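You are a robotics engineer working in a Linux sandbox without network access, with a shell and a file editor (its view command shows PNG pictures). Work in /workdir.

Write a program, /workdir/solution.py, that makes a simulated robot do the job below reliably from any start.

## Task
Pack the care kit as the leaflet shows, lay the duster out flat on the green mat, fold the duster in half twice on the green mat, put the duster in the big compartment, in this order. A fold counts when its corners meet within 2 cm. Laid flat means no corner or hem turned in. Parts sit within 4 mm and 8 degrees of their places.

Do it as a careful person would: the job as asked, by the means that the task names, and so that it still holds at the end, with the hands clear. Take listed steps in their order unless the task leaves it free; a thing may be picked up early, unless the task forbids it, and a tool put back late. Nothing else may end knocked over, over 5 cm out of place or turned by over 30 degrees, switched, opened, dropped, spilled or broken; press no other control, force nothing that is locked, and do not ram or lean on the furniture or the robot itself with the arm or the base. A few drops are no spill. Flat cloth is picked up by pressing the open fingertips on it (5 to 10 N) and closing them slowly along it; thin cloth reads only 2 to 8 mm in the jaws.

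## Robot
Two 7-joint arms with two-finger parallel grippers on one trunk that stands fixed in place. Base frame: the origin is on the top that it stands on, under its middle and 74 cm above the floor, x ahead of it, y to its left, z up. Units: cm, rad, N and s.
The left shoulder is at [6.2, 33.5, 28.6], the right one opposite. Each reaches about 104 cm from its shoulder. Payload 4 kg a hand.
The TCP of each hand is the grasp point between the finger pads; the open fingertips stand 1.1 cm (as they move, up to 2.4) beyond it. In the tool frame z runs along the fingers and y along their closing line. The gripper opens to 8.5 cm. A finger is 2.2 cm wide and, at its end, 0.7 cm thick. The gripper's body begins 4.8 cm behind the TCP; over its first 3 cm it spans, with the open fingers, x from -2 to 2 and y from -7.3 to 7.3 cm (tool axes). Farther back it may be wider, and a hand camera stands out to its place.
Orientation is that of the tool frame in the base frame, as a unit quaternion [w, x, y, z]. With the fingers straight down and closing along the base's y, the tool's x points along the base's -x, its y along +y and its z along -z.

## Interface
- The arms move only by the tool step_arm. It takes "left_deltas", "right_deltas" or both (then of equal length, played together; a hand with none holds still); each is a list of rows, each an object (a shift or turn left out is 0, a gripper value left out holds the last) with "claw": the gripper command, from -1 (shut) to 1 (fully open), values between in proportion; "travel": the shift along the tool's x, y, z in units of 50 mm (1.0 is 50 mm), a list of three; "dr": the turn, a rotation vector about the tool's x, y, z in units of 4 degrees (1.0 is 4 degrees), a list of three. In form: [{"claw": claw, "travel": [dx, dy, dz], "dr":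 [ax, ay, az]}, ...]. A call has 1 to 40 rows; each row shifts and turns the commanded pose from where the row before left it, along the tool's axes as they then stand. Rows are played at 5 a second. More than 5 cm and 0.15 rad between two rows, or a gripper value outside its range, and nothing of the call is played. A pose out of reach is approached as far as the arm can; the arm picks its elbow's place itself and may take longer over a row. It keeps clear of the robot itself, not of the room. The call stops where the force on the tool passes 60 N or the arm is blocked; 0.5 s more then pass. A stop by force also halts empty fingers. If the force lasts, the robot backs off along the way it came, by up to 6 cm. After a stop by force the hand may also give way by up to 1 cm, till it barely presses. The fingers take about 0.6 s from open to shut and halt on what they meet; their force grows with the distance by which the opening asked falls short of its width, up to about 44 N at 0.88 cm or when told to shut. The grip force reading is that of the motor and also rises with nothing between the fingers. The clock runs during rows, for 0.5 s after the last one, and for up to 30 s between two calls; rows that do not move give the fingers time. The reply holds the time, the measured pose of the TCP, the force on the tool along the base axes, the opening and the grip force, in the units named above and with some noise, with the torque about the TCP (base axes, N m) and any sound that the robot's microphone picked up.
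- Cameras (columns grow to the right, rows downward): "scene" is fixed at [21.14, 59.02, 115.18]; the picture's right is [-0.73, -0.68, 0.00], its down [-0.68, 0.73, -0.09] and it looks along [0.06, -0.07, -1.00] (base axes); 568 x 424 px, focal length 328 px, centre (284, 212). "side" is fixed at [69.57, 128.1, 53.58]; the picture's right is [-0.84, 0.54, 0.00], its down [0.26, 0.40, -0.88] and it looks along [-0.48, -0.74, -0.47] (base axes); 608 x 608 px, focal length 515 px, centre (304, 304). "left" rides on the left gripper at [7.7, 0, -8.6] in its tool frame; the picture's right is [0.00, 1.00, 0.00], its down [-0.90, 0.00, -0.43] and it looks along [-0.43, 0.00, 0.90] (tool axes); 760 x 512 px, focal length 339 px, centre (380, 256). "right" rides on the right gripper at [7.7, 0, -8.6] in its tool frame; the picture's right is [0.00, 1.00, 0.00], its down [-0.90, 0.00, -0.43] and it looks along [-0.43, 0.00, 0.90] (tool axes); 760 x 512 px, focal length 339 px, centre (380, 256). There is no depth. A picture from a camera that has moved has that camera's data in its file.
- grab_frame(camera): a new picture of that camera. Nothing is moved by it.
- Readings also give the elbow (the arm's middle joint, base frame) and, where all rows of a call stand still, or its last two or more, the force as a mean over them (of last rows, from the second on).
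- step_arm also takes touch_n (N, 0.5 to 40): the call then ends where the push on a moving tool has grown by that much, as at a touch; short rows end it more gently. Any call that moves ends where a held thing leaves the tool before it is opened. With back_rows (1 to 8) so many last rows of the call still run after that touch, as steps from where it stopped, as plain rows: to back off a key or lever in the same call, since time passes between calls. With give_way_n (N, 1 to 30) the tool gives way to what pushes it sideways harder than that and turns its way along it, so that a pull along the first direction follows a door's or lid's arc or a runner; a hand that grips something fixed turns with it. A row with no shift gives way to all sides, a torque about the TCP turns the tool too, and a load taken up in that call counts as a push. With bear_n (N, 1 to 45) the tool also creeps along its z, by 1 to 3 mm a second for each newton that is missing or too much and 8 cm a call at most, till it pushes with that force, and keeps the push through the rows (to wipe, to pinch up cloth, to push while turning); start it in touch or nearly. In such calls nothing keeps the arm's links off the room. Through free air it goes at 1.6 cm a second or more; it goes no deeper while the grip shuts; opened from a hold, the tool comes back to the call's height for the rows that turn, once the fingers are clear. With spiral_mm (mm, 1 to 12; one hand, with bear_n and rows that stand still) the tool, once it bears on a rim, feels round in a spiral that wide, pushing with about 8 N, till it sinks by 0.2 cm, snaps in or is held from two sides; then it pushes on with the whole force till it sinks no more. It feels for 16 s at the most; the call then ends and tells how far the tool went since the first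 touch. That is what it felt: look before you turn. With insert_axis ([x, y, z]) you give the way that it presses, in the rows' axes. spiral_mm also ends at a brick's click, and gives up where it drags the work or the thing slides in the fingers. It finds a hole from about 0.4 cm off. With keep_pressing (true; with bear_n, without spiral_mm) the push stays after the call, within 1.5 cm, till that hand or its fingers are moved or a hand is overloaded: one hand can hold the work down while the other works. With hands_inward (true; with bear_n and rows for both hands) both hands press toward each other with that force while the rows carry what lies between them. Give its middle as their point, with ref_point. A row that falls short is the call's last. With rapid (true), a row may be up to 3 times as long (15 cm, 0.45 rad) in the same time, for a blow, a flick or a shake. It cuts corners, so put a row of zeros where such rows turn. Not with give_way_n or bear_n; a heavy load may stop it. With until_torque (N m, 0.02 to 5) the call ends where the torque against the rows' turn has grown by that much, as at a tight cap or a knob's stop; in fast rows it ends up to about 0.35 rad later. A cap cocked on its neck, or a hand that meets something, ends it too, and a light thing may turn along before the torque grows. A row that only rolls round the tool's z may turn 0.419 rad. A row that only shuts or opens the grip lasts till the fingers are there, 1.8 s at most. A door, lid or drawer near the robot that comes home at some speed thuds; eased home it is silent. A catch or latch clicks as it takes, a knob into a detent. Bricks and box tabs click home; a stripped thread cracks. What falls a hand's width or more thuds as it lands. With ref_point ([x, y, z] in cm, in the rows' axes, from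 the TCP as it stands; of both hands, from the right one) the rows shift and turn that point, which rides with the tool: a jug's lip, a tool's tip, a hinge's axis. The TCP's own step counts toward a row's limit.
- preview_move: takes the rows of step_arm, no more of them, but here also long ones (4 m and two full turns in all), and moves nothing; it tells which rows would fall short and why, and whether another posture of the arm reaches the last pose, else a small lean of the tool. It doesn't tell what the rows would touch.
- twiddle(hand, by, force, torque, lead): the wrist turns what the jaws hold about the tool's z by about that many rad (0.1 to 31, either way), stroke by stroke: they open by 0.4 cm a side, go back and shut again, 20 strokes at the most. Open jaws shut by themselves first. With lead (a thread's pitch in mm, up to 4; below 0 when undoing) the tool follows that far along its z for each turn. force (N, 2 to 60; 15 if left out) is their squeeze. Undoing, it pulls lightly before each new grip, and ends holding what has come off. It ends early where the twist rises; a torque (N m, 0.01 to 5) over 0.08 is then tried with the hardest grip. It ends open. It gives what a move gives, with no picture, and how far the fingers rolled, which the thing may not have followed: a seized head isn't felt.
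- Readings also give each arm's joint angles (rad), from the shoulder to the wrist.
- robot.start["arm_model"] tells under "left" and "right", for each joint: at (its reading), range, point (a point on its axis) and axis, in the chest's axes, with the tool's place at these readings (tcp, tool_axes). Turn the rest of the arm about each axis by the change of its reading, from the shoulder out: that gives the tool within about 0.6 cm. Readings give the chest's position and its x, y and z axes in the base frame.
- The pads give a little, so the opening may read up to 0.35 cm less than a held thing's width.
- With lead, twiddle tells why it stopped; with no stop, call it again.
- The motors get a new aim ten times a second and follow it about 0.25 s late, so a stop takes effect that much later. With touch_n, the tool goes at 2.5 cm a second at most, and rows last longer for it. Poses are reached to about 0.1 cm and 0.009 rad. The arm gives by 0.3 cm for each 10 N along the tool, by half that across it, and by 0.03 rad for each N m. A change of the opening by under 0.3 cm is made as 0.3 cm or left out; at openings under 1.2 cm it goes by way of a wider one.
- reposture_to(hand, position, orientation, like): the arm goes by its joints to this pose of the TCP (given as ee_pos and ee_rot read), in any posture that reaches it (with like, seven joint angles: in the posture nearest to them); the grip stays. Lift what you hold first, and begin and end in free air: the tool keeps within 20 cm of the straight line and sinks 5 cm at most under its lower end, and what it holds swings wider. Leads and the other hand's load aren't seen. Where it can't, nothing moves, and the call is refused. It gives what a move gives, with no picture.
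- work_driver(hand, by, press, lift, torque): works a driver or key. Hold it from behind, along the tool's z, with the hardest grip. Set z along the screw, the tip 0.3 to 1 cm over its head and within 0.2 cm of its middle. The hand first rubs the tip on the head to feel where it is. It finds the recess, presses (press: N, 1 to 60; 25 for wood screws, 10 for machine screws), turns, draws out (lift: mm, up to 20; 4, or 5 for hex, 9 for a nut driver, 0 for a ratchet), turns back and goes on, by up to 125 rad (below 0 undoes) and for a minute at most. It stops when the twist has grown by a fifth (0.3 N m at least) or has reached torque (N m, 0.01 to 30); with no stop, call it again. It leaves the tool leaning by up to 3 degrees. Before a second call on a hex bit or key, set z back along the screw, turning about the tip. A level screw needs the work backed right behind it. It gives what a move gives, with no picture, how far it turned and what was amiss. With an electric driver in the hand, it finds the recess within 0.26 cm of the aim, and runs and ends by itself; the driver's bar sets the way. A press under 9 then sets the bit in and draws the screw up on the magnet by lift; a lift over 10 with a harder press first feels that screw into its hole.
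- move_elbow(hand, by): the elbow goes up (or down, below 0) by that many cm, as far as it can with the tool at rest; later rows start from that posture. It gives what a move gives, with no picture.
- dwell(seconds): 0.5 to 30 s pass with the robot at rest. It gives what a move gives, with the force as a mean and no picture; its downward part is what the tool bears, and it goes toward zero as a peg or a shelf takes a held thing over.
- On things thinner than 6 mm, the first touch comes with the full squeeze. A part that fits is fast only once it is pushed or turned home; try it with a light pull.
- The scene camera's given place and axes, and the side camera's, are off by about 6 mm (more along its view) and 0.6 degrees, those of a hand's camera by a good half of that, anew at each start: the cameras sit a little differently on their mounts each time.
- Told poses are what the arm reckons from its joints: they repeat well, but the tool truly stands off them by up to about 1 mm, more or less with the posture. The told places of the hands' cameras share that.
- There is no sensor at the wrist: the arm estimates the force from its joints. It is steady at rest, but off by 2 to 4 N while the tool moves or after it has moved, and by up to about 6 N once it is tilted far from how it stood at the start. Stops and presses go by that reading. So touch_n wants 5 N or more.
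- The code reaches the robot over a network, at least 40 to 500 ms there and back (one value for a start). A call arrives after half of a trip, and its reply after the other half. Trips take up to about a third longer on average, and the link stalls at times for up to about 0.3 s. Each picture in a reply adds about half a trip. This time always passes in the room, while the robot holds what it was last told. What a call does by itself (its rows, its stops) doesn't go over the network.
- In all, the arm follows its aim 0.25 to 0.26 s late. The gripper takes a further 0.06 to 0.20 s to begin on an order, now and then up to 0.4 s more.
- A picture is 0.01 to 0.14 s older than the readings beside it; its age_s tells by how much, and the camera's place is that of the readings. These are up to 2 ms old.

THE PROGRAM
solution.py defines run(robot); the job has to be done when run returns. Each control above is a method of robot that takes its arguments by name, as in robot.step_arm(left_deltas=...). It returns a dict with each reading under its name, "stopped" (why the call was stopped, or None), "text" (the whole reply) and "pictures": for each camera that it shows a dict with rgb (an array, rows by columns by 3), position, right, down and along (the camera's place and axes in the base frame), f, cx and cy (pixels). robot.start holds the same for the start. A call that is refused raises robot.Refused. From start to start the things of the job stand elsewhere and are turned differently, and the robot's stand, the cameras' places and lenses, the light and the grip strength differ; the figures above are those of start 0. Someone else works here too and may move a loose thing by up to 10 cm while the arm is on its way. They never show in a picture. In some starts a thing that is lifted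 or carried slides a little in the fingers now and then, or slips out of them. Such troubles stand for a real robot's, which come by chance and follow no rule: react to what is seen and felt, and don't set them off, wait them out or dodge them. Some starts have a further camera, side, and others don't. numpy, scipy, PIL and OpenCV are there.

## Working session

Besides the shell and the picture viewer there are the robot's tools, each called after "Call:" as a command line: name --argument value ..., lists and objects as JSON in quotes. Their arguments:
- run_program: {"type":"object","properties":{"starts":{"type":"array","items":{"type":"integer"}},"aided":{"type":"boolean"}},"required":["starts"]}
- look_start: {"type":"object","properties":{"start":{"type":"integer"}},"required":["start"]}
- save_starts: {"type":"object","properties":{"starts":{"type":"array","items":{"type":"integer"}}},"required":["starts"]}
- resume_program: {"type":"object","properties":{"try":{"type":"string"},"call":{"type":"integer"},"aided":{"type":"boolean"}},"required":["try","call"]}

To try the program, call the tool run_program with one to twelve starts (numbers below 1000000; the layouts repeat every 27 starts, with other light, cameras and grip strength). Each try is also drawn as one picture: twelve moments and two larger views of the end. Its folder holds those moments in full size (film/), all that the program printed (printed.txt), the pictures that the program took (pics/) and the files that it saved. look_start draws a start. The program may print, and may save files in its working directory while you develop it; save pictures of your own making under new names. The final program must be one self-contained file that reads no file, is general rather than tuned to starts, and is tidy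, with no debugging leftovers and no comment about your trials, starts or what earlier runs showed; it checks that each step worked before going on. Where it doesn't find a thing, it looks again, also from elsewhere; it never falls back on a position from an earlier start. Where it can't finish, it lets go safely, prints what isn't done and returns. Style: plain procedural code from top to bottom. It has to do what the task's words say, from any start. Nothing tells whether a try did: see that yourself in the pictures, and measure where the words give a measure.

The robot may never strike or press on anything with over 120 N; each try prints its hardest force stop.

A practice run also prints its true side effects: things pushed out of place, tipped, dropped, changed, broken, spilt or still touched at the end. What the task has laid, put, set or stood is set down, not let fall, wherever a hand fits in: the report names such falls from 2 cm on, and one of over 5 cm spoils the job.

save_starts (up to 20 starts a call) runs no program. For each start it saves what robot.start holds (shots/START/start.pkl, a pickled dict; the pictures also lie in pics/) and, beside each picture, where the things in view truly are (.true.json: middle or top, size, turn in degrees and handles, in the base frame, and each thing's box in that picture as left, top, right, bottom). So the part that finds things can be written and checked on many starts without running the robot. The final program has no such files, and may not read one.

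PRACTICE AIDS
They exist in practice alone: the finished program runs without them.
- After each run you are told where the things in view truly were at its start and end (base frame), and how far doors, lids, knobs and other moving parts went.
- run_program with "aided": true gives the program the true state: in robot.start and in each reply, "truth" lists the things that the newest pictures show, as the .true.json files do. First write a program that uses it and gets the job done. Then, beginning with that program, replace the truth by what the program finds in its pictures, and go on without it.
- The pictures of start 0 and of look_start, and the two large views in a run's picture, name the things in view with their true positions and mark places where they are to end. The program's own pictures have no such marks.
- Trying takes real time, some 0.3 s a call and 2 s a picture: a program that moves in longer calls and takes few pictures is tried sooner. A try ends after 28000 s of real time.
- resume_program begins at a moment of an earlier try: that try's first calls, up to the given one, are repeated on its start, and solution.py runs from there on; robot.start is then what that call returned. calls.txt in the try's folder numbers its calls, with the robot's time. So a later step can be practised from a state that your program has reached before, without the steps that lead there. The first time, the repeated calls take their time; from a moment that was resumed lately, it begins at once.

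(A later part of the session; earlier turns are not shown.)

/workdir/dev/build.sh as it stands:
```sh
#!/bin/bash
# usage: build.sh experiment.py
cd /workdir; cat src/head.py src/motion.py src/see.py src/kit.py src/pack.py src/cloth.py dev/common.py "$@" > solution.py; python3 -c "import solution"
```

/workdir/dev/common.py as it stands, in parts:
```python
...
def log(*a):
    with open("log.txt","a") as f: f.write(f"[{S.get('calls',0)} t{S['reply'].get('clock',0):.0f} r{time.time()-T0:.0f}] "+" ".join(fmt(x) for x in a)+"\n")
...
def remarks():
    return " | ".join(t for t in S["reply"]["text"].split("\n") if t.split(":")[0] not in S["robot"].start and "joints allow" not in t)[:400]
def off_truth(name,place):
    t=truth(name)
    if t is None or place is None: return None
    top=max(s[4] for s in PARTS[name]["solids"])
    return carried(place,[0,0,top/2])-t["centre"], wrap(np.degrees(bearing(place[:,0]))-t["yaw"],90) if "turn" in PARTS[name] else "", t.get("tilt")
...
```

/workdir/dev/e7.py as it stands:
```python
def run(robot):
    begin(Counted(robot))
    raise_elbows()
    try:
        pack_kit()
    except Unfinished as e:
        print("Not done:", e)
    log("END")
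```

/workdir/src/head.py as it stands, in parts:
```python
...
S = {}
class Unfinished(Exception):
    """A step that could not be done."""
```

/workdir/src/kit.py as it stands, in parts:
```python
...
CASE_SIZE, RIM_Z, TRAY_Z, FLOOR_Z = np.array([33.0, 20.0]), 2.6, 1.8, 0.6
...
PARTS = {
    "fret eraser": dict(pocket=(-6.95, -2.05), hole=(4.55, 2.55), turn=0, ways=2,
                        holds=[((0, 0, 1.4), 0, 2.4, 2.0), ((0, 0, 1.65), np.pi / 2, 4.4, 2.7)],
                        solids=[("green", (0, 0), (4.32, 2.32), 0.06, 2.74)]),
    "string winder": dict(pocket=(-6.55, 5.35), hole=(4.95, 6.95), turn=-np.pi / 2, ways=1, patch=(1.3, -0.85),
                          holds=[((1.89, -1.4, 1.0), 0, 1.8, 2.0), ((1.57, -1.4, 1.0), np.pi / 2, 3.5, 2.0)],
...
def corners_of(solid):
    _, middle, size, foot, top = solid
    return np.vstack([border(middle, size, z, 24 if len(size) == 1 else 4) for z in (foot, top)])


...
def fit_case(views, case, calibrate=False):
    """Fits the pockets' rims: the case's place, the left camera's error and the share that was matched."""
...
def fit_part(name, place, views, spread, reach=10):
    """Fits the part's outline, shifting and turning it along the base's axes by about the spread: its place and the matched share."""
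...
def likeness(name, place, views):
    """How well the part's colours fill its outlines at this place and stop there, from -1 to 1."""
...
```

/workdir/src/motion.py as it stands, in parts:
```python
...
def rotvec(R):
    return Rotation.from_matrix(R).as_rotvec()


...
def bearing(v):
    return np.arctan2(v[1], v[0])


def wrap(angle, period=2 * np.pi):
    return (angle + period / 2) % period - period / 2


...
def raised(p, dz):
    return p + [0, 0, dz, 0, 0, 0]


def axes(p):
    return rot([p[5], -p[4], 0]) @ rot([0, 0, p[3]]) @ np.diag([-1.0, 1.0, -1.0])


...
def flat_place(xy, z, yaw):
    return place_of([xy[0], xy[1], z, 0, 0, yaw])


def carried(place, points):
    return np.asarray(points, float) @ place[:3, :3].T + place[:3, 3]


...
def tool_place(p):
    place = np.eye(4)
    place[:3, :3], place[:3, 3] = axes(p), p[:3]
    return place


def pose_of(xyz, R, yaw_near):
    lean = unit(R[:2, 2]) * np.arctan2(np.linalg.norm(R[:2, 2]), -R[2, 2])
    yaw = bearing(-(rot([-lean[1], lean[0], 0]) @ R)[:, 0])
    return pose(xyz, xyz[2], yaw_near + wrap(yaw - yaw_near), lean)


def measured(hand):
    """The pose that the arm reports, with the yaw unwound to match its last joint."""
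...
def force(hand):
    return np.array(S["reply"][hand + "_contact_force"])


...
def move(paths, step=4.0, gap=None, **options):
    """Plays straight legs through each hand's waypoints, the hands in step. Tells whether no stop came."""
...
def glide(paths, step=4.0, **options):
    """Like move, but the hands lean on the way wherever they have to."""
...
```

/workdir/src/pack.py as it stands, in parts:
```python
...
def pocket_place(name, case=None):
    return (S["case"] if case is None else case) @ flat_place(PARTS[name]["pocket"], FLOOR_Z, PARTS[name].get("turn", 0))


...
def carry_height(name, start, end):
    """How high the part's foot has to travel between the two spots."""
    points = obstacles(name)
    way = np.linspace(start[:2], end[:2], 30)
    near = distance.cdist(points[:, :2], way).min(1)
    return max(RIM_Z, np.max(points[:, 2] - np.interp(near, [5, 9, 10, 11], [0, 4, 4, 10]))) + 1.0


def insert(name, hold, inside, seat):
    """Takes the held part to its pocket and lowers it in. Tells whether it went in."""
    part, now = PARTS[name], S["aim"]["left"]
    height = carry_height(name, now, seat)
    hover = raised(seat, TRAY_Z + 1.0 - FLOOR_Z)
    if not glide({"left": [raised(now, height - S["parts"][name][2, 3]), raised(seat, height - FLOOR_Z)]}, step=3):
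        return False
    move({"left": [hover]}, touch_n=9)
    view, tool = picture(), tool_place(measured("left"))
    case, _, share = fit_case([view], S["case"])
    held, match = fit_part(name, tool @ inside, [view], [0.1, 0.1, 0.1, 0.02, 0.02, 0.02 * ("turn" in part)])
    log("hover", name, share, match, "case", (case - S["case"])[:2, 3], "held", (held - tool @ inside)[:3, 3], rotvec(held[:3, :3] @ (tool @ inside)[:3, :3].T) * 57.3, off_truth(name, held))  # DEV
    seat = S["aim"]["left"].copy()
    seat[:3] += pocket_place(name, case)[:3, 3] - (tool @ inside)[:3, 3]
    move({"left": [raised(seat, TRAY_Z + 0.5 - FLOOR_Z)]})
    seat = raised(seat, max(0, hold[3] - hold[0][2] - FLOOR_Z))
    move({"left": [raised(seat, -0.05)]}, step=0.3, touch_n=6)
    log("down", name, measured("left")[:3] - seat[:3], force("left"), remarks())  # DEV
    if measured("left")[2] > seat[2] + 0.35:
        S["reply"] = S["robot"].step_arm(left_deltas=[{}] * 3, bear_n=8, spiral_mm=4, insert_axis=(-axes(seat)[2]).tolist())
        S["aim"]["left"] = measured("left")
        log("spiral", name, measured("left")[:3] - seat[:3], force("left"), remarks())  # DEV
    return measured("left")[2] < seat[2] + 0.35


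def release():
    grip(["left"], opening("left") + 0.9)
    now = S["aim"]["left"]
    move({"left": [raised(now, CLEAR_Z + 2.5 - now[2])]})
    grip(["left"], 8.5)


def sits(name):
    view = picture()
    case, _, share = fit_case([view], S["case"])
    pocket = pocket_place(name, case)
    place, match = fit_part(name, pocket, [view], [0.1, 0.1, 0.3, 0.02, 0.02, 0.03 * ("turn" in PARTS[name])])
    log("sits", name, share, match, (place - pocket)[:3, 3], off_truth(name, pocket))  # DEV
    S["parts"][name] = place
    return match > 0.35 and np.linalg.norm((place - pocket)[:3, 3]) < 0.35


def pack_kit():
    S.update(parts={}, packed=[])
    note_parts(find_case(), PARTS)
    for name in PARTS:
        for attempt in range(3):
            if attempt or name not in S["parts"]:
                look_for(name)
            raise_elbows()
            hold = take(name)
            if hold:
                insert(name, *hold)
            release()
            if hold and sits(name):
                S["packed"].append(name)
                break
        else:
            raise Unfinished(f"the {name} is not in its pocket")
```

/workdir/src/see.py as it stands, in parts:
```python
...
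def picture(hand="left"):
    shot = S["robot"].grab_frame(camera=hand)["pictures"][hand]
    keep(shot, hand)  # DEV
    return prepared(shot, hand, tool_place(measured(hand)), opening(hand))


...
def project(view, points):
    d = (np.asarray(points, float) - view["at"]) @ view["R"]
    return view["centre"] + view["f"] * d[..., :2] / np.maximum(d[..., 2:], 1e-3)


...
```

View /tmp/a.png

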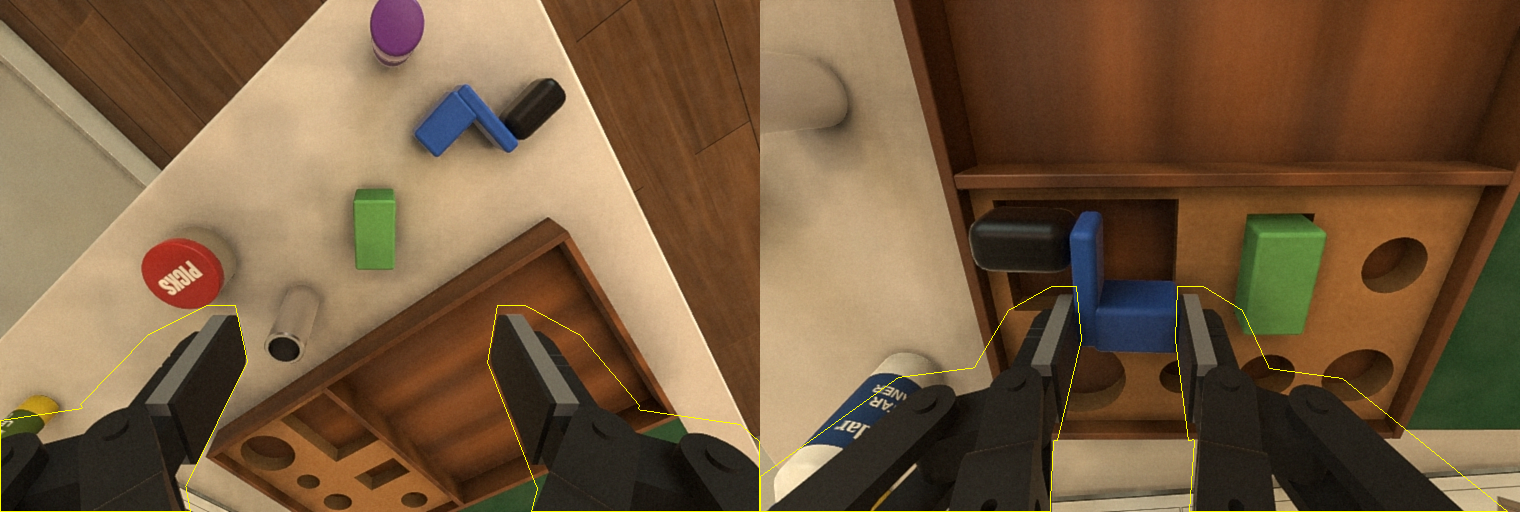

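```bash
cd /workdir; python3 - <<'E'
p='src/pack.py'; s=open(p).read()
old=s[s.index('def insert('):s.index('def release(')]
new='''def apart_in(view, name, one, another):
    """How far apart the part looks at two places, in cm across the line of sight."""
    corners = np.vstack([corners_of(solid) for solid in PARTS[name]["solids"]])
    shift = project(view, carried(one, corners)) - project(view, carried(another, corners))
    return np.max(np.linalg.norm(shift, axis=1) * np.linalg.norm(carried(one, corners) - view["at"], axis=1)) / view["f"]


def insert(name, hold, inside, seat):
    """Takes the held part to its pocket and lowers it in. Tells whether it went in."""
    part, now = PARTS[name], S["aim"]["left"]
    height = carry_height(name, now, seat)
    hover = raised(seat, TRAY_Z + 1.0 - FLOOR_Z)
    if not glide({"left": [raised(now, height - S["parts"][name][2, 3]), raised(seat, height - FLOOR_Z)]}, step=3):
        return False
    move({"left": [hover]}, touch_n=9)
    view, tool = picture(), tool_place(measured("left"))
    case, _, share = fit_case([view], S["case"])
    held, match = fit_part(name, tool @ inside, [view], [0.05, 0.05, 0.005, 0.002, 0.002, 0.03 * ("turn" in part)])
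    wide, wmatch = fit_part(name, tool @ inside, [view], [0.3, 0.3, 0.3, 0.1, 0.1, 0.05 * ("turn" in part)], 14)  # DEV
    for tag, p, m in (("nominal", tool @ inside, 0), ("tight", held, match), ("wide", wide, wmatch)):  # DEV
        log("hover", tag, name, share, m, "case", (case - S["case"])[:2, 3], "held", (p - tool @ inside)[:3, 3], rotvec(p[:3, :3] @ (tool @ inside)[:3, :3].T) * 57.3, off_truth(name, p))  # DEV
    if name != "string winder":
        held = tool @ inside
    pocket = pocket_place(name, case)
    turn = wrap(bearing(pocket[:, 0]) - bearing(held[:, 0]), np.pi) if "turn" in part else 0
    goal = flat_place(pocket[:2, 3], FLOOR_Z - held[2, 3], turn) @ flat_place(-held[:2, 3], 0, 0) @ tool_place(S["aim"]["left"])
    seat = pose_of(goal[:3, 3], goal[:3, :3], hover[3])
    move({"left": [raised(seat, TRAY_Z + 0.5 - FLOOR_Z)]})
    seat = raised(seat, max(0, hold[3] - hold[0][2] - FLOOR_Z))
    move({"left": [raised(seat, -0.05)]}, step=0.3, touch_n=6)
    log("down", name, measured("left")[:3] - seat[:3], force("left"), remarks())  # DEV
    if measured("left")[2] > seat[2] + 0.35:
        S["reply"] = S["robot"].step_arm(left_deltas=[{}] * 3, bear_n=8, spiral_mm=4, insert_axis=(-axes(seat)[2]).tolist())
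        S["aim"]["left"] = measured("left")
        log("spiral", name, measured("left")[:3] - seat[:3], force("left"), remarks())  # DEV
    return measured("left")[2] < seat[2] + 0.35


'''
s=s.replace(old,new)
old=s[s.index('def sits('):s.index('def pack_kit(')]
new='''def sits(name):
    view = picture()
    case, _, share = fit_case([view], S["case"])
    pocket = pocket_place(name, case)
    place, match = fit_part(name, pocket, [view], [0.1, 0.1, 0.1, 0.03, 0.03, 0.03 * ("turn" in PARTS[name])])
    log("sits", name, share, match, apart_in(view, name, place, pocket), likeness(name, pocket, [view]), off_truth(name, pocket))  # DEV
    S["parts"][name] = pocket
    return match > 0.35 and apart_in(view, name, place, pocket) < 0.35


'''
s=s.replace(old,new)
s=s.replace('''        for attempt in range(3):''','''        for attempt in range(2):''').replace('''            raise Unfinished(f"the {name} is not in its pocket")''','''            log("FAILED", name)''')
open(p,'w').write(s)
E
dev/build.sh dev/e7.py
```

```text
(no output)
```

Call:
run_program --starts '[1,3,8,9,12,14,17,20,22,25]' --aided true

```text
start 1: the program ran to its end; ended at 134 s after 61 calls; force stops 0; side effects: none; picture: runs/011_start1/film.png
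truly, at the start (base frame, cm): string wax stick middle [11.3, 97.1, 3.2], turned -39.0 degrees; cleaner bottle middle [-5.5, 83.9, 4.3], turned -74.0 degrees; lemon oil bottle middle [32.3, 96.5, 3.8], turned -24.0 degrees; pick tin middle [5.5, 87.5, 1.5], turned -25.0 degrees; steel slide middle [12.1, 92.8, 2.8], turned -87.0 degrees; fret eraser middle [20.6, 97.4, 1.4], turned 137.0 degrees; string winder middle [20.3, 88.8, 1.1], turned -173.0 degrees; duster middle [20.9, 14.8, 2.3], its own corners [[12.5, 11.1, 0.6], [16.4, 16.3, 0.1], [24.0, 23.3, 0.1], [21.7, 5.9, 0.1]], 21% lying open; green mat top [17.7, 43.0, 0.2], turned 90.0 degrees; big compartment top [25.2, 72.5, 0.6], turned 90.0 degrees; folded teal t-shirt middle [20.0, -12.5, 3.1], turned 91.0 degrees; folded teal t-shirt middle [19.7, -12.9, 1.0], turned 89.0 degrees; care case middle [18.7, 72.5, 1.3], turned 90.0 degrees
truly, at the end (base frame, cm): string wax stick middle [11.3, 97.1, 3.2], turned -39.0 degrees; cleaner bottle middle [-5.5, 83.9, 4.3], turned -74.0 degrees; lemon oil bottle middle [32.3, 96.5, 3.8], turned -24.0 degrees; pick tin middle [5.5, 87.5, 1.5], turned -25.0 degrees; steel slide middle [11.6, 65.2, 3.4], turned -90.0 degrees; fret eraser middle [11.6, 70.1, 2.0], turned 90.0 degrees; string winder middle [12.2, 77.6, 1.7], turned 91.0 degrees; duster middle [20.9, 14.8, 2.3], its own corners [[12.5, 11.1, 0.6], [16.4, 16.3, 0.1], [24.0, 23.3, 0.1], [21.7, 5.9, 0.1]], 21% lying open; green mat top [17.7, 43.0, 0.2], turned 90.0 degrees; big compartment top [25.2, 72.4, 0.6], turned 90.0 degrees; folded teal t-shirt middle [20.0, -12.5, 3.1], turned 91.0 degrees; care case middle [18.7, 72.4, 1.3], turned 90.0 degrees; folded teal t-shirt middle [19.7, -12.9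, 1.0], turned 89.0 degrees; leaflet middle [-12.1, 58.0, 13.3], turned 88.0 degrees
Not done: the steel slide was not found

start 3: the program ran to its end; ended at 143 s after 70 calls; force stops 0; side effects: none; picture: runs/011_start3/film.png
truly, at the start (base frame, cm): string wax stick middle [16.0, 87.8, 3.2], turned 7.0 degrees; cleaner bottle middle [2.7, 84.4, 4.3], turned -70.0 degrees; lemon oil bottle middle [10.5, 96.0, 3.8], turned 105.0 degrees; pick tin middle [21.5, 87.2, 1.5], turned 87.0 degrees; steel slide middle [15.1, 92.9, 2.8], turned 88.0 degrees; fret eraser middle [28.2, 90.1, 1.4], turned -70.0 degrees; string winder middle [39.1, 91.7, 1.1], turned 58.0 degrees; duster middle [29.1, 12.0, 2.3], its own corners [[21.3, 8.4, 0.1], [23.7, 17.4, 0.1], [30.7, 21.2, 0.1], [30.7, 1.8, 0.1]], 20% lying open; green mat top [22.7, 43.0, 0.2], turned 90.0 degrees; big compartment top [30.2, 72.5, 0.6], turned 90.0 degrees; leaflet middle [-12.1, 67.0, 13.3], turned 89.0 degrees; folded teal t-shirt middle [25.0, -12.5, 3.1], turned 91.0 degrees; care case middle [23.7, 72.5, 1.3], turned 90.0 degrees; folded teal t-shirt middle [24.7, -12.9, 1.0], turned 89.0 degrees
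truly, at the end (base frame, cm): string wax stick middle [16.0, 87.8, 3.2], turned 7.0 degrees; cleaner bottle middle [2.7, 84.4, 4.3], turned -70.0 degrees; lemon oil bottle middle [10.5, 96.0, 3.8], turned 105.0 degrees; pick tin middle [21.5, 87.2, 1.5], turned 87.0 degrees; steel slide middle [16.6, 65.0, 3.4], turned 82.0 degrees; fret eraser middle [16.7, 70.2, 2.0], turned -90.0 degrees; string winder middle [17.0, 77.5, 1.7], turned 91.0 degrees; duster middle [29.1, 12.0, 2.3], its own corners [[21.3, 8.4, 0.1], [23.7, 17.4, 0.1], [30.7, 21.2, 0.1], [30.7, 1.8, 0.1]], 20% lying open; green mat top [22.7, 43.0, 0.2], turned 90.0 degrees; big compartment top [30.2, 72.3, 0.6], turned 90.0 degrees; folded teal t-shirt middle [25.0, -12.5, 3.1], turned 91.0 degrees; folded teal t-shirt middle [24.7, -12.9, 1.0], turned 89.0 degrees; care case middle [23.7, 72.3, 1.3], turned 90.0 degrees; leaflet middle [-12.1, 67.0, 13.3], turned 89.0 degrees
Not done: the steel slide was not found

start 8: the program ran to its end; ended at 266 s after 133 calls; force stops 0; side effects: none; picture: runs/011_start8/film.png
truly, at the start (base frame, cm): string wax stick middle [33.6, 86.8, 3.2], turned 63.0 degrees; cleaner bottle middle [13.5, 88.6, 4.3], turned -116.0 degrees; lemon oil bottle middle [17.9, 94.6, 3.8], turned 54.0 degrees; pick tin middle [0.4, 86.2, 1.5], turned -55.0 degrees; steel slide middle [25.0, 93.0, 2.8], turned -115.0 degrees; fret eraser middle [24.7, 86.3, 1.4], turned 92.0 degrees; string winder middle [37.9, 93.8, 1.1], turned -173.0 degrees; duster middle [27.8, 12.0, 2.7], its own corners [[23.2, 5.8, 0.4], [25.0, 12.7, 0.1], [28.4, 20.7, 0.1], [28.4, 4.9, 0.1]], 18% lying open; green mat top [22.7, 43.0, 0.2], turned 90.0 degrees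; big compartment top [30.2, 72.5, 0.6], turned 90.0 degrees; folded teal t-shirt middle [25.0, -12.5, 3.1], turned 91.0 degrees; folded teal t-shirt middle [24.7, -12.9, 1.0], turned 89.0 degrees; care case middle [23.7, 72.5, 1.3], turned 90.0 degrees
truly, at the end (base frame, cm): string wax stick middle [11.0, 73.9, 3.8], turned 65.0 degrees; cleaner bottle middle [10.6, 65.3, 4.9], turned -113.0 degrees; lemon oil bottle middle [10.8, 69.8, 4.4], turned 57.0 degrees; pick tin middle [11.1, 78.9, 2.1], turned -7.0 degrees; steel slide middle [16.6, 65.2, 3.4], turned -127.0 degrees; fret eraser middle [16.7, 70.4, 2.0], turned 88.0 degrees; string winder middle [17.3, 77.7, 1.7], turned 88.0 degrees; duster middle [27.8, 12.0, 2.7], its own corners [[23.2, 5.8, 0.4], [25.0, 12.7, 0.1], [28.4, 20.7, 0.1], [28.4, 4.9, 0.1]], 18% lying open; green mat top [22.7, 43.0, 0.2], turned 90.0 degrees; big compartment top [30.3, 72.1, 0.6], turned 88.0 degrees; care case middle [23.8, 72.3, 1.3], turned 88.0 degrees; leaflet middle [-11.5, 56.0, 13.3], turned 89.0 degrees; folded teal t-shirt middle [25.0, -12.5, 3.1], turned 91.0 degrees; folded teal t-shirt middle [24.7, -12.9, 1.0], turned 89.0 degrees

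start 9: the program ran to its end; ended at 224 s after 123 calls; force stops 0; side effects: none; picture: runs/011_start9/film.png
truly, at the start (base frame, cm): string wax stick middle [14.2, 96.0, 3.2], turned -104.0 degrees; cleaner bottle middle [-13.5, 83.5, 4.3], turned 21.0 degrees; lemon oil bottle middle [2.8, 86.8, 3.8], turned -94.0 degrees; pick tin middle [12.9, 86.9, 1.5], turned 168.0 degrees; steel slide middle [6.6, 92.3, 2.8], turned 64.0 degrees; fret eraser middle [19.2, 88.5, 1.4], turned -17.0 degrees; string winder middle [33.4, 91.6, 1.1], turned 22.0 degrees; duster middle [25.0, 10.6, 2.2], its own corners [[17.1, 7.3, 1.5], [20.8, 12.5, 0.1], [30.2, 19.3, 0.1], [22.0, 2.3, 0.1]], 20% lying open; green mat top [17.7, 43.0, 0.2], turned 90.0 degrees; big compartment top [25.2, 72.5, 0.6], turned 90.0 degrees; folded teal t-shirt middle [20.0, -12.5, 3.1], turned 91.0 degrees; folded teal t-shirt middle [19.7, -12.9, 1.0], turned 89.0 degrees
truly, at the end (base frame, cm): string wax stick middle [14.2, 96.0, 3.2], turned -104.0 degrees; cleaner bottle middle [5.4, 65.4, 4.9], turned 75.0 degrees; lemon oil bottle middle [10.5, 75.3, 4.1], turned 8.0 degrees; pick tin middle [5.8, 79.0, 2.1], turned 169.0 degrees; steel slide middle [11.5, 65.4, 3.4], turned 89.0 degrees; fret eraser middle [11.7, 70.2, 2.0], turned -91.0 degrees; string winder middle [12.1, 77.8, 1.7], turned 89.0 degrees; duster middle [25.0, 10.6, 2.2], its own corners [[17.1, 7.3, 1.5], [20.8, 12.5, 0.1], [30.2, 19.3, 0.1], [22.0, 2.3, 0.1]], 20% lying open; green mat top [17.7, 43.0, 0.2], turned 90.0 degrees; big compartment top [25.2, 72.3, 0.6], turned 89.0 degrees; care case middle [18.7, 72.4, 1.3], turned 89.0 degrees; folded teal t-shirt middle [20.0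, -12.5, 3.1], turned 91.0 degrees; folded teal t-shirt middle [19.7, -12.9, 1.0], turned 89.0 degrees
Not done: the lemon oil bottle was not found

start 12: the program ran to its end; ended at 210 s after 127 calls; force stops 0; side effects: none; picture: runs/011_start12/film.png
truly, at the start (base frame, cm): string wax stick middle [9.5, 90.9, 3.2], turned -26.0 degrees; cleaner bottle middle [-8.9, 90.9, 4.3], turned 50.0 degrees; lemon oil bottle middle [19.1, 99.0, 3.8], turned -78.0 degrees; pick tin middle [24.3, 92.1, 1.5], turned -73.0 degrees; steel slide middle [17.8, 94.3, 2.8], turned -72.0 degrees; fret eraser middle [8.9, 99.3, 1.4], turned 165.0 degrees; string winder middle [33.8, 95.7, 1.1], turned 155.0 degrees; duster middle [21.8, 16.0, 2.3], its own corners [[13.5, 12.9, 0.6], [17.7, 19.4, 0.1], [24.8, 24.9, 0.1], [20.7, 6.1, 0.1]], 21% lying open; green mat top [17.7, 48.0, 0.2], turned 90.0 degrees; big compartment top [25.2, 77.5, 0.6], turned 90.0 degrees; folded teal t-shirt middle [20.0, -7.5, 3.1], turned 91.0 degrees; folded teal t-shirt middle [19.7, -7.9, 1.0], turned 89.0 degrees
truly, at the end (base frame, cm): string wax stick middle [-2.5, 79.9, 1.0], turned -2.0 degrees; cleaner bottle middle [5.7, 70.3, 4.9], turned 103.0 degrees; lemon oil bottle middle [5.7, 74.4, 4.4], turned -81.0 degrees; pick tin middle [5.6, 83.8, 2.1], turned -71.0 degrees; steel slide middle [11.7, 70.1, 3.4], turned -68.0 degrees; fret eraser middle [6.6, 77.3, 3.2], turned 107.0 degrees; string winder middle [12.1, 82.6, 1.7], turned 89.0 degrees; duster middle [21.8, 16.0, 2.3], its own corners [[13.5, 12.9, 0.6], [17.7, 19.4, 0.1], [24.8, 24.9, 0.1], [20.7, 6.1, 0.1]], 21% lying open; green mat top [17.7, 48.0, 0.2], turned 90.0 degrees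; big compartment top [25.2, 77.4, 0.6], turned 90.0 degrees; care case middle [18.7, 77.4, 1.3], turned 90.0 degrees; folded teal t-shirt middle [20.0, -7.5, 3.1], turned 91.0 degrees; folded teal t-shirt middle [19.7, -7.9, 1.0], turned 89.0 degrees
Not done: the string wax stick was not found

start 14: the program ran to its end; ended at 107 s after 60 calls; force stops 0; side effects: none; picture: runs/011_start14/film.png
truly, at the start (base frame, cm): string wax stick middle [36.5, 98.3, 3.2], turned 66.0 degrees; cleaner bottle middle [12.9, 91.8, 4.3], turned -3.0 degrees; lemon oil bottle middle [31.1, 93.3, 3.8], turned -156.0 degrees; pick tin middle [20.5, 87.2, 1.5], turned -20.0 degrees; steel slide middle [28.5, 86.4, 2.8], turned -101.0 degrees; fret eraser middle [0.6, 83.8, 1.4], turned 7.0 degrees; string winder middle [38.6, 91.2, 1.1], turned -101.0 degrees; duster middle [27.9, 13.4, 2.3], its own corners [[19.6, 11.2, 0.1], [24.4, 18.0, 0.1], [30.4, 22.1, 0.1], [26.5, 4.2, 0.1]], 20% lying open; green mat top [22.7, 43.0, 0.2], turned 90.0 degrees; big compartment top [30.2, 72.5, 0.6], turned 90.0 degrees; care case middle [23.7, 72.5, 1.3], turned 90.0 degrees; folded teal t-shirt middle [25.0, -12.5, 3.1], turned 91.0 degrees; leaflet middle [-12.9, 54.2, 13.3], turned 91.0 degrees; folded teal t-shirt middle [24.7, -12.9, 1.0], turned 89.0 degrees
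truly, at the end (base frame, cm): string wax stick middle [36.5, 98.3, 3.2], turned 66.0 degrees; cleaner bottle middle [12.9, 91.8, 4.3], turned -3.0 degrees; lemon oil bottle middle [31.1, 93.3, 3.8], turned -156.0 degrees; pick tin middle [20.5, 87.2, 1.5], turned -20.0 degrees; steel slide middle [16.8, 65.4, 3.4], turned -90.0 degrees; fret eraser middle [16.8, 70.3, 2.0], turned 90.0 degrees; string winder middle [17.2, 77.7, 1.7], turned 90.0 degrees; duster middle [27.9, 13.4, 2.3], its own corners [[19.6, 11.2, 0.1], [24.4, 18.0, 0.1], [30.4, 22.1, 0.1], [26.5, 4.2, 0.1]], 20% lying open; green mat top [22.7, 43.0, 0.2], turned 90.0 degrees; big compartment top [30.3, 72.6, 0.6], turned 90.0 degrees; care case middle [23.8, 72.6, 1.3], turned 90.0 degrees; folded teal t-shirt middle [25.0, -12.5, 3.1], turned 91.0 degrees; folded teal t-shirt middle [24.7, -12.9, 1.0], turned 89.0 degrees
Not done: the steel slide was not found

start 17: the program ran to its end; ended at 190 s after 123 calls; force stops 0; side effects: none; picture: runs/011_start17/film.png
truly, at the start (base frame, cm): string wax stick middle [20.5, 88.3, 3.2], turned 36.0 degrees; cleaner bottle middle [-9.0, 88.7, 4.3], turned 153.0 degrees; lemon oil bottle middle [30.8, 95.7, 3.8], turned 0.0 degrees; pick tin middle [5.2, 90.5, 1.5], turned 23.0 degrees; steel slide middle [17.0, 95.5, 2.8], turned 99.0 degrees; fret eraser middle [25.6, 89.4, 1.4], turned 26.0 degrees; string winder middle [38.5, 91.4, 1.1], turned 103.0 degrees; duster middle [24.8, 9.9, 2.2], its own corners [[18.9, 3.3, 1.5], [19.7, 11.3, 0.1], [23.5, 20.2, 0.1], [27.5, 3.0, 0.1]], 20% lying open; green mat top [22.7, 43.0, 0.2], turned 90.0 degrees; big compartment top [30.2, 72.5, 0.6], turned 90.0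 degrees; folded teal t-shirt middle [25.0, -12.5, 3.1], turned 91.0 degrees; folded teal t-shirt middle [24.7, -12.9, 1.0], turned 89.0 degrees; care case middle [23.7, 72.5, 1.3], turned 90.0 degrees
truly, at the end (base frame, cm): string wax stick middle [10.6, 73.6, 3.8], turned 38.0 degrees; cleaner bottle middle [10.7, 65.2, 4.9], turned -154.0 degrees; lemon oil bottle middle [10.6, 69.5, 4.4], turned 8.0 degrees; pick tin middle [10.7, 78.8, 2.1], turned 53.0 degrees; steel slide middle [16.7, 65.2, 3.4], turned 100.0 degrees; fret eraser middle [16.7, 70.1, 2.0], turned 90.0 degrees; string winder middle [17.1, 77.8, 2.3], turned 90.0 degrees; duster middle [24.8, 9.9, 2.2], its own corners [[18.9, 3.3, 1.5], [19.7, 11.3, 0.1], [23.5, 20.2, 0.1], [27.5, 3.0, 0.1]], 20% lying open; green mat top [22.7, 43.0, 0.2], turned 90.0 degrees; big compartment top [30.2, 72.4, 0.6], turned 90.0 degrees; care case middle [23.7, 72.4, 1.3], turned 90.0 degrees; leaflet middle [-7.6, 54.6, 13.3], turned 83.0 degrees; folded teal t-shirt middle [25.0, -12.5, 3.1], turned 91.0 degrees; folded teal t-shirt middle [24.7, -12.9, 1.0], turned 89.0 degrees

start 20: the program ran to its end; ended at 129 s after 62 calls; force stops 0; side effects: none; picture: runs/011_start20/film.png
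truly, at the start (base frame, cm): string wax stick middle [32.7, 92.8, 3.2], turned 84.0 degrees; cleaner bottle middle [26.5, 93.3, 4.3], turned 133.0 degrees; lemon oil bottle middle [30.0, 86.9, 3.8], turned 14.0 degrees; pick tin middle [13.1, 87.3, 1.5], turned 64.0 degrees; steel slide middle [21.0, 88.4, 2.8], turned 125.0 degrees; fret eraser middle [6.4, 95.3, 1.4], turned -173.0 degrees; string winder middle [40.0, 93.8, 1.1], turned 168.0 degrees; duster middle [31.3, 12.3, 1.9], its own corners [[21.9, 7.3, 0.7], [23.8, 16.0, 0.1], [33.8, 20.4, 0.1], [34.9, 3.4, 0.5]], 24% lying open; green mat top [22.7, 43.0, 0.2], turned 90.0 degrees; big compartment top [30.2, 72.5, 0.6], turned 90.0 degrees; leaflet middle [-7.7, 72.2, 13.3], turned 88.0 degrees; folded teal t-shirt middle [25.0, -12.5, 3.1], turned 91.0 degrees; care case middle [23.7, 72.5, 1.3], turned 90.0 degrees; folded teal t-shirt middle [24.7, -12.9, 1.0], turned 89.0 degrees
truly, at the end (base frame, cm): string wax stick middle [32.7, 92.8, 3.2], turned 84.0 degrees; cleaner bottle middle [26.5, 93.3, 4.3], turned 133.0 degrees; lemon oil bottle middle [30.0, 86.9, 3.8], turned 14.0 degrees; pick tin middle [13.1, 87.3, 1.5], turned 64.0 degrees; steel slide middle [16.6, 64.8, 3.4], turned 126.0 degrees; fret eraser middle [16.4, 69.8, 2.0], turned -89.0 degrees; string winder middle [16.8, 77.3, 1.7], turned 89.0 degrees; duster middle [31.3, 12.3, 1.9], its own corners [[21.9, 7.3, 0.7], [23.8, 16.0, 0.1], [33.8, 20.4, 0.1], [34.9, 3.4, 0.5]], 24% lying open; green mat top [22.7, 43.0, 0.2], turned 90.0 degrees; big compartment top [29.9, 72.2, 0.6], turned 91.0 degrees; care case middle [23.4, 72.1, 1.3], turned 91.0 degrees; folded teal t-shirt middle [25.0, -12.5, 3.1], turned 91.0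 degrees; leaflet middle [-7.7, 72.2, 13.3], turned 88.0 degrees; folded teal t-shirt middle [24.7, -12.9, 1.0], turned 89.0 degrees
Not done: the steel slide was not found

start 22: the program ran to its end; ended at 225 s after 133 calls; force stops 0; side effects: none; picture: runs/011_start22/film.png
truly, at the start (base frame, cm): string wax stick middle [41.3, 93.3, 3.2], turned -101.0 degrees; cleaner bottle middle [2.7, 75.5, 4.3], turned -61.0 degrees; lemon oil bottle middle [34.9, 93.1, 3.8], turned 124.0 degrees; pick tin middle [4.2, 97.2, 1.5], turned 50.0 degrees; steel slide middle [34.6, 98.1, 2.8], turned 121.0 degrees; fret eraser middle [10.3, 88.2, 1.4], turned -22.0 degrees; string winder middle [20.3, 92.5, 1.1], turned -59.0 degrees; duster middle [29.6, 10.5, 2.1], its own corners [[21.5, 5.0, 1.3], [25.6, 12.3, 0.1], [32.1, 18.7, 0.1], [32.6, 2.7, 0.1]], 21% lying open; green mat top [22.7, 43.0, 0.2], turned 90.0 degrees; big compartment top [30.2, 72.5, 0.6], turned 90.0 degrees; folded teal t-shirt middle [25.0, -12.5, 3.1], turned 91.0 degrees; leaflet middle [-11.7, 63.3, 13.3], turned 88.0 degrees; folded teal t-shirt middle [24.7, -12.9, 1.0], turned 89.0 degrees; care case middle [23.7, 72.5, 1.3], turned 90.0 degrees
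truly, at the end (base frame, cm): string wax stick middle [10.5, 73.6, 3.8], turned -99.0 degrees; cleaner bottle middle [10.4, 65.2, 4.9], turned -19.0 degrees; lemon oil bottle middle [10.5, 69.6, 4.4], turned 98.0 degrees; pick tin middle [10.5, 78.8, 2.1], turned 91.0 degrees; steel slide middle [16.5, 65.2, 3.4], turned 126.0 degrees; fret eraser middle [16.8, 70.3, 2.6], turned -90.0 degrees; string winder middle [17.0, 77.6, 1.7], turned 91.0 degrees; duster middle [29.6, 10.5, 2.1], its own corners [[21.5, 5.0, 1.3], [25.6, 12.3, 0.1], [32.1, 18.7, 0.1], [32.6, 2.7, 0.1]], 21% lying open; green mat top [22.7, 43.0, 0.2], turned 90.0 degrees; big compartment top [30.0, 72.3, 0.6], turned 90.0 degrees; care case middle [23.5, 72.4, 1.3], turned 90.0 degrees; leaflet middle [-11.7, 63.3, 13.3], turned 88.0 degrees; folded teal t-shirt middle [25.0, -12.5, 3.1], turned 91.0 degrees; folded teal t-shirt middle [24.7, -12.9, 1.0], turned 89.0 degrees

start 25: the program ran to its end; ended at 234 s after 132 calls; force stops 0; side effects: none; picture: runs/011_start25/film.png
truly, at the start (base frame, cm): string wax stick middle [15.3, 87.3, 3.2], turned -79.0 degrees; cleaner bottle middle [40.3, 96.0, 4.3], turned 129.0 degrees; lemon oil bottle middle [20.6, 95.3, 3.8], turned 129.0 degrees; pick tin middle [31.8, 88.1, 1.5], turned -49.0 degrees; steel slide middle [19.6, 88.2, 2.8], turned 23.0 degrees; fret eraser middle [8.6, 89.3, 1.4], turned 143.0 degrees; string winder middle [41.0, 88.1, 1.1], turned 55.0 degrees; duster middle [31.0, 14.8, 2.0], its own corners [[23.1, 7.2, 0.8], [24.4, 15.6, 0.1], [31.4, 22.6, 0.1], [32.7, 9.2, 0.7]], 24% lying open; green mat top [22.7, 43.0, 0.2], turned 90.0 degrees; big compartment top [30.2, 72.5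, 0.6], turned 90.0 degrees; folded teal t-shirt middle [25.0, -12.5, 3.1], turned 91.0 degrees; folded teal t-shirt middle [24.7, -12.9, 1.0], turned 89.0 degrees; care case middle [23.7, 72.5, 1.3], turned 90.0 degrees; leaflet middle [-11.5, 59.6, 13.3], turned 95.0 degrees
truly, at the end (base frame, cm): string wax stick middle [15.3, 87.3, 3.2], turned -79.0 degrees; cleaner bottle middle [10.7, 65.3, 4.9], turned 130.0 degrees; lemon oil bottle middle [29.4, 66.3, 1.9], turned 83.0 degrees; pick tin middle [10.7, 79.0, 2.1], turned -47.0 degrees; steel slide middle [16.7, 65.3, 3.4], turned 69.0 degrees; fret eraser middle [16.8, 70.4, 2.0], turned -90.0 degrees; string winder middle [17.2, 77.8, 2.3], turned 91.0 degrees; duster middle [31.0, 14.8, 2.0], its own corners [[23.1, 7.2, 0.8], [24.4, 15.6, 0.1], [31.4, 22.6, 0.1], [32.7, 9.2, 0.7]], 24% lying open; green mat top [22.7, 43.0, 0.2], turned 90.0 degrees; big compartment top [30.3, 72.5, 0.6], turned 90.0 degrees; folded teal t-shirt middle [25.0, -12.5, 3.1], turned 91.0 degrees; folded teal t-shirt middle [24.7, -12.9, 1.0], turned 89.0 degrees; care case middle [23.8, 72.6, 1.3], turned 90.0 degrees
Not done: the lemon oil bottle was not found
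```

```bash
cd /workdir; for k in 9 12 25; do echo == $k; grep -E "gripped|down|spiral|SHORT|sits|FAILED" runs/011_start$k/log.txt | cut -c1-330 | sed -E 's/\{left.*\} / /'; done
```

```text
== 9
[12 t24 r33] gripped fret eraser 1.55 0.00 [-1.30 0.10 2.20]
[22 t41 r55] gripped fret eraser 2.37 17.20 [-1.10 0.60 2.00]
[27 t47 r67] SHORT  stopped in row 4 (left hand): the force on the tool changed by as much as was asked; the commanded pose now lies on the row's line, as far along as the tool got stopped in row 4 (left hand):
[27 t47 r67] down fret eraser [0.03 0.03 1.26] [-0.10 0.20 2.70] stopped in row 4 (left hand): the force on the tool changed by as much as was asked; the commanded pose now lies on the row's line, as far along as the tool got
[28 t52 r76] spiral fret eraser [0.22 -0.01 0.09] [0.70 1.60 2.10] left_mean force: [-0.44, -0.02, 7.18] | right_mean force: [-0.26, -0.22, -0.11] | the left tool went since the first touch: [0.21, -0.05, -1.18] | stopped in row 3 (left hand): it sank and bears again, or is held from two sides; the commanded pose is now the meas
[32 t55 r83] sits fret eraser 0.92 0.97 0.33 0.62 [[-0.02 -0.01 -0.03] -0.20 0]
[37 t65 r95] gripped string winder 1.88 17.60 [-0.40 -1.10 2.60]
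[42 t71 r105] down string winder [0.08 -0.00 -0.10] [-0.80 0.80 1.30] 
[46 t75 r111] sits string winder 0.92 0.68 0.32 0.72 [[0.05 -0.03 -0.05] -0.26 0]
[51 t84 r122] gripped steel slide 2.28 17.10 [-0.80 0.00 3.10]
[56 t92 r138] SHORT  stopped in row 3 (left hand): the force on the tool changed by as much as was asked; the commanded pose now lies on the row's line, as far along as the tool got stopped in row 3 (left hand):
[56 t92 r138] down steel slide [0.02 -0.01 1.23] [-1.50 -0.30 2.50] stopped in row 3 (left hand): the force on the tool changed by as much as was asked; the commanded pose now lies on the row's line, as far along as the tool got
[57 t103 r161] spiral steel slide [-0.32 -0.48 -0.04] [-1.20 -0.40 1.10] left_mean force: [0.03, 0.1, 7.05] | right_mean force: [0.05, 0.14, -0.53] | the left tool went since the first touch: [-0.34, -0.48, -1.26] | stopped in row 3 (left hand): it sank and bears again, or is held from two sides; the commanded pose is now the me
[61 t106 r167] sits steel slide 0.78 0.81 0.57 -0.26 [[-0.02 -0.05 -0.05]  0]
[68 t118 r183] gripped steel slide 2.56 19.50 [-0.10 -0.90 1.40]
[70 t122 r190] SHORT  stopped in row 2 (left hand): the force on the tool changed by as much as was asked; the commanded pose now lies on the row's line, as far along as the tool got stopped in row 2 (left hand)
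[72 t123 r192] SHORT  None 
[73 t124 r196] SHORT  stopped in row 3 (left hand): the force on the tool changed by as much as was asked; the commanded pose now lies on the row's line, as far along as the tool got stopped in row 3 (left hand)
[73 t124 r196] down steel slide [0.02 0.42 2.69] [-1.40 0.30 1.60] stopped in row 3 (left hand): the force on the tool changed by as much as was asked; the commanded pose now lies on the row's line, as far along as the tool got
[74 t142 r229] spiral steel slide [-0.04 0.49 2.70] [0.20 0.10 8.80] left_mean force: [-0.32, 0.17, 7.57] | right_mean force: [1.43, -0.09, -0.26] | the left tool went since the first touch: [-0.02, 0.08, -0.01]
[78 t145 r236] sits steel slide 0.83 0.00 0.00 -0.80 [[-0.01 -0.06 -0.05]  0]
[78 t145 r236] FAILED steel slide
[83 t154 r246] gripped pick tin 4.61 16.80 [0.10 -0.20 2.90]
[88 t161 r259] down pick tin [0.18 -0.06 -0.28] [1.40 -0.30 3.40] 
[92 t164 r266] sits pick tin 0.71 0.81 0.10 0.80 [[-0.07 -0.03 -0.02]  0]
[98 t174 r277] gripped cleaner bottle 3.21 19.70 [-0.50 -0.50 1.90]
[103 t182 r290] SHORT  stopped in row 4 (left hand): the force on the tool changed by as much as was asked; the commanded pose now lies on the row's line, as far along as the tool got stopped in row 4 (left hand):
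[103 t182 r290] down cleaner bottle [-0.00 -0.15 1.04] [0.00 -0.10 0.40] stopped in row 4 (left hand): the force on the tool changed by as much as was asked; the commanded pose now lies on the row's line, as far along as the tool got
[104 t199 r323] spiral cleaner bottle [-0.01 -0.12 -0.00] [2.00 0.00 6.00] left_mean force: [0.25, -0.91, 7.52] | right_mean force: [1.67, -0.13, -0.35] | the left tool went since the first touch: [-0.03, -0.01, -0.01]
[108 t203 r331] sits cleaner bottle 0.59 0.72 0.13 0.64 [[0.09 -0.09 -0.08]  0]
== 12
[11 t21 r31] gripped fret eraser 2.33 28.80 [1.20 0.20 1.50]
[12 t25 r36] SHORT  stopped in row 13 (left hand): the held thing left the tool; the commanded pose is now the measured one stopped in row 13 (left hand): the held thing left the tool; the commanded pose is no
[16 t28 r41] sits fret eraser 0.94 0.00 0.00 0.00 [[0.61 -4.29 -1.23] -13.00 0]
[23 t38 r55] FAILED fret eraser
[28 t49 r70] gripped string winder 1.93 35.20 [0.70 -0.10 1.40]
[33 t56 r83] down string winder [0.02 0.09 0.05] [0.70 -0.10 3.00] 
[37 t60 r89] sits string winder 0.85 0.72 0.19 0.72 [[-0.04 0.11 -0.05] 0.97 0]
[42 t69 r100] gripped steel slide 2.40 38.10 [0.50 -0.30 1.20]
[47 t77 r113] SHORT  stopped in row 4 (left hand): the force on the tool changed by as much as was asked; the commanded pose now lies on the row's line, as far along as the tool got stopped in row 4 (left hand):
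[47 t77 r113] down steel slide [0.02 -0.01 1.19] [0.10 -0.10 1.70] stopped in row 4 (left hand): the force on the tool changed by as much as was asked; the commanded pose now lies on the row's line, as far along as the tool got
[48 t85 r130] spiral steel slide [-0.01 0.38 0.04] [1.70 0.60 1.30] left_mean force: [0.92, -0.38, 7.41] | right_mean force: [-0.1, 0.36, 0.13] | the left tool went since the first touch: [-0.04, 0.31, -1.14] | stopped in row 3 (left hand): it sank and bears again, or is held from two sides; the commanded pose is now the measure
[52 t88 r135] sits steel slide 0.77 0.78 0.56 -0.17 [[-0.10 0.17 -0.05]  0]
[59 t96 r147] FAILED steel slide
[65 t107 r162] gripped pick tin 4.67 33.40 [1.30 1.20 1.70]
[70 t114 r174] down pick tin [0.05 -0.03 -0.00] [0.50 0.30 1.30] 
[74 t117 r180] sits pick tin 0.62 0.81 0.17 0.72 [[0.05 -0.06 -0.02]  0]
[79 t126 r191] gripped cleaner bottle 3.15 33.80 [-0.20 -0.30 1.00]
[84 t132 r204] down cleaner bottle [0.08 -0.11 0.06] [-0.30 -0.30 2.50] 
[88 t136 r209] sits cleaner bottle 0.64 0.68 0.05 0.58 [[-0.07 -0.00 -0.08]  0]
[93 t145 r220] gripped lemon oil bottle 2.55 33.90 [0.10 -0.90 1.70]
[95 t151 r230] SHORT  stopped in row 2 (left hand): the force on the tool changed by as much as was asked; the commanded pose now lies on the row's line, as far along as the tool got stopped in row 2 (left hand): 
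[98 t154 r236] down lemon oil bottle [-0.02 0.06 0.01] [0.60 -0.90 2.40] 
[102 t158 r240] sits lemon oil bottle 0.47 0.69 0.15 0.63 [[0.05 -0.03 -0.08]  0]
[107 t165 r250] gripped string wax stick 2.00 33.50 [0.10 -1.00 2.90]
[109 t171 r260] SHORT  stopped in row 2 (left hand): the force on the tool changed by as much as was asked; the commanded pose now lies on the row's line, as far along as the tool got stopped in row 2 (left hand
[111 t172 r264] SHORT  None 
[112 t173 r267] SHORT  stopped in row 3 (left hand): the force on the tool changed by as much as was asked; the commanded pose now lies on the row's line, as far along as the tool got stopped in row 3 (left hand
[112 t173 r267] down string wax stick [-0.04 0.92 3.23] [-0.30 -1.20 3.50] stopped in row 3 (left hand): the force on the tool changed by as much as was asked; the commanded pose now lies on the row's line, as far along as the tool got
[113 t190 r304] spiral string wax stick [-0.62 1.16 3.03] [0.90 -0.30 8.90] left_mean force: [0.01, 0.99, 7.98] | right_mean force: [-0.23, 0.19, 0.55] | the left tool went since the first touch: [-0.58, 0.2, -0.17]
[117 t194 r311] sits string wax stick 0.42 0.00 0.00 0.00 [[8.13 -1.16 2.77]  90]
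== 25
[11 t20 r30] gripped fret eraser 4.24 28.70 [-0.60 -1.30 3.40]
[16 t30 r46] down fret eraser [0.04 0.02 0.01] [-0.60 1.50 0.50] 
[20 t33 r52] sits fret eraser 0.92 0.97 0.35 0.53 [[0.05 0.03 -0.03] -0.27 0]
[33 t57 r88] gripped fret eraser 2.32 28.40 [2.70 0.00 6.60]
[38 t62 r97] SHORT  stopped in row 6 (left hand): the force on the tool changed by as much as was asked; the commanded pose now lies on the row's line, as far along as the tool got stopped in row 6 (left hand): t
[38 t62 r97] down fret eraser [0.03 -0.04 0.66] [-1.30 1.70 1.60] stopped in row 6 (left hand): the force on the tool changed by as much as was asked; the commanded pose now lies on the row's line, as far along as the tool got
[39 t69 r109] spiral fret eraser [-0.19 0.16 -0.52] [-0.90 0.00 -0.40] left_mean force: [-0.16, -1.08, 7.46] | right_mean force: [-0.19, 0.24, -0.91] | the left tool went since the first touch: [-0.25, 0.2, -1.19] | stopped in row 3 (left hand): it sank and bears again, or is held from two sides; the commanded pose is now the me
[43 t73 r115] sits fret eraser 0.91 0.97 0.39 0.61 [[0.01 -0.09 -0.03] -0.43 0]
[43 t73 r115] FAILED fret eraser
[48 t84 r130] gripped string winder 1.92 23.80 [0.70 0.50 0.90]
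[53 t92 r144] SHORT  stopped in row 4 (left hand): the force on the tool changed by as much as was asked; the commanded pose now lies on the row's line, as far along as the tool got stopped in row 4 (left hand)
[53 t92 r144] down string winder [-0.02 0.03 0.76] [-0.20 -1.40 1.70] stopped in row 4 (left hand): the force on the tool changed by as much as was asked; the commanded pose now lies on the row's line, as far along as the tool got
[54 t96 r152] spiral string winder [-0.14 -0.08 0.11] [-1.30 -0.50 1.40] left_mean force: [-1.06, -0.6, 6.89] | right_mean force: [-0.24, 0.36, -0.79] | the left tool went since the first touch: [-0.12, -0.15, -0.58] | stopped in row 3 (left hand): it sank and bears again, or is held from two sides; the commanded pose is now the
[58 t100 r158] sits string winder 0.91 0.61 0.29 0.69 [[0.01 -0.10 -0.65] -1.42 15]
[63 t109 r170] gripped steel slide 2.36 29.10 [1.30 1.20 1.30]
[68 t117 r185] down steel slide [-0.03 -0.00 -0.05] [-0.90 1.60 0.40] 
[72 t121 r191] sits steel slide 0.76 0.94 0.70 -0.30 [[0.06 -0.11 -0.05]  0]
[79 t138 r212] gripped steel slide 2.56 24.10 [0.50 -0.40 1.20]
[81 t143 r221] SHORT  stopped in row 2 (left hand): the force on the tool changed by as much as was asked; the commanded pose now lies on the row's line, as far along as the tool got stopped in row 2 (left h
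[84 t146 r226] SHORT  stopped in row 3 (left hand): the force on the tool changed by as much as was asked; the commanded pose now lies on the row's line, as far along as the tool got stopped in row 3 (left han
[84 t146 r226] down steel slide [0.13 0.35 2.50] [0.80 -0.30 -1.40] stopped in row 3 (left hand): the force on the tool changed by as much as was asked; the commanded pose now lies on the row's line, as far along as the tool got
[85 t163 r260] spiral steel slide [-0.29 0.61 2.29] [1.90 -1.70 7.60] left_mean force: [-0.12, 0.94, 7.08] | right_mean force: [-0.25, 0.43, -1.12] | the left tool went since the first touch: [-0.37, 0.19, -0.01]
[89 t167 r267] sits steel slide 0.79 0.00 0.00 -0.68 [[0.03 0.01 -0.05]  0]
[89 t167 r267] FAILED steel slide
[94 t178 r280] gripped pick tin 4.64 29.60 [0.50 0.50 1.60]
[99 t186 r293] down pick tin [-0.05 0.26 -0.20] [-1.20 2.40 0.10] 
[103 t189 r299] sits pick tin 0.71 0.78 0.18 0.77 [[0.12 -0.16 -0.02]  0]
[108 t199 r312] gripped cleaner bottle 3.16 28.90 [0.40 -0.20 2.00]
[113 t209 r330] down cleaner bottle [-0.10 0.25 -0.19] [1.00 2.10 1.40] 
[117 t212 r336] sits cleaner bottle 0.65 0.66 0.24 0.56 [[0.06 -0.08 -0.08]  0]
```

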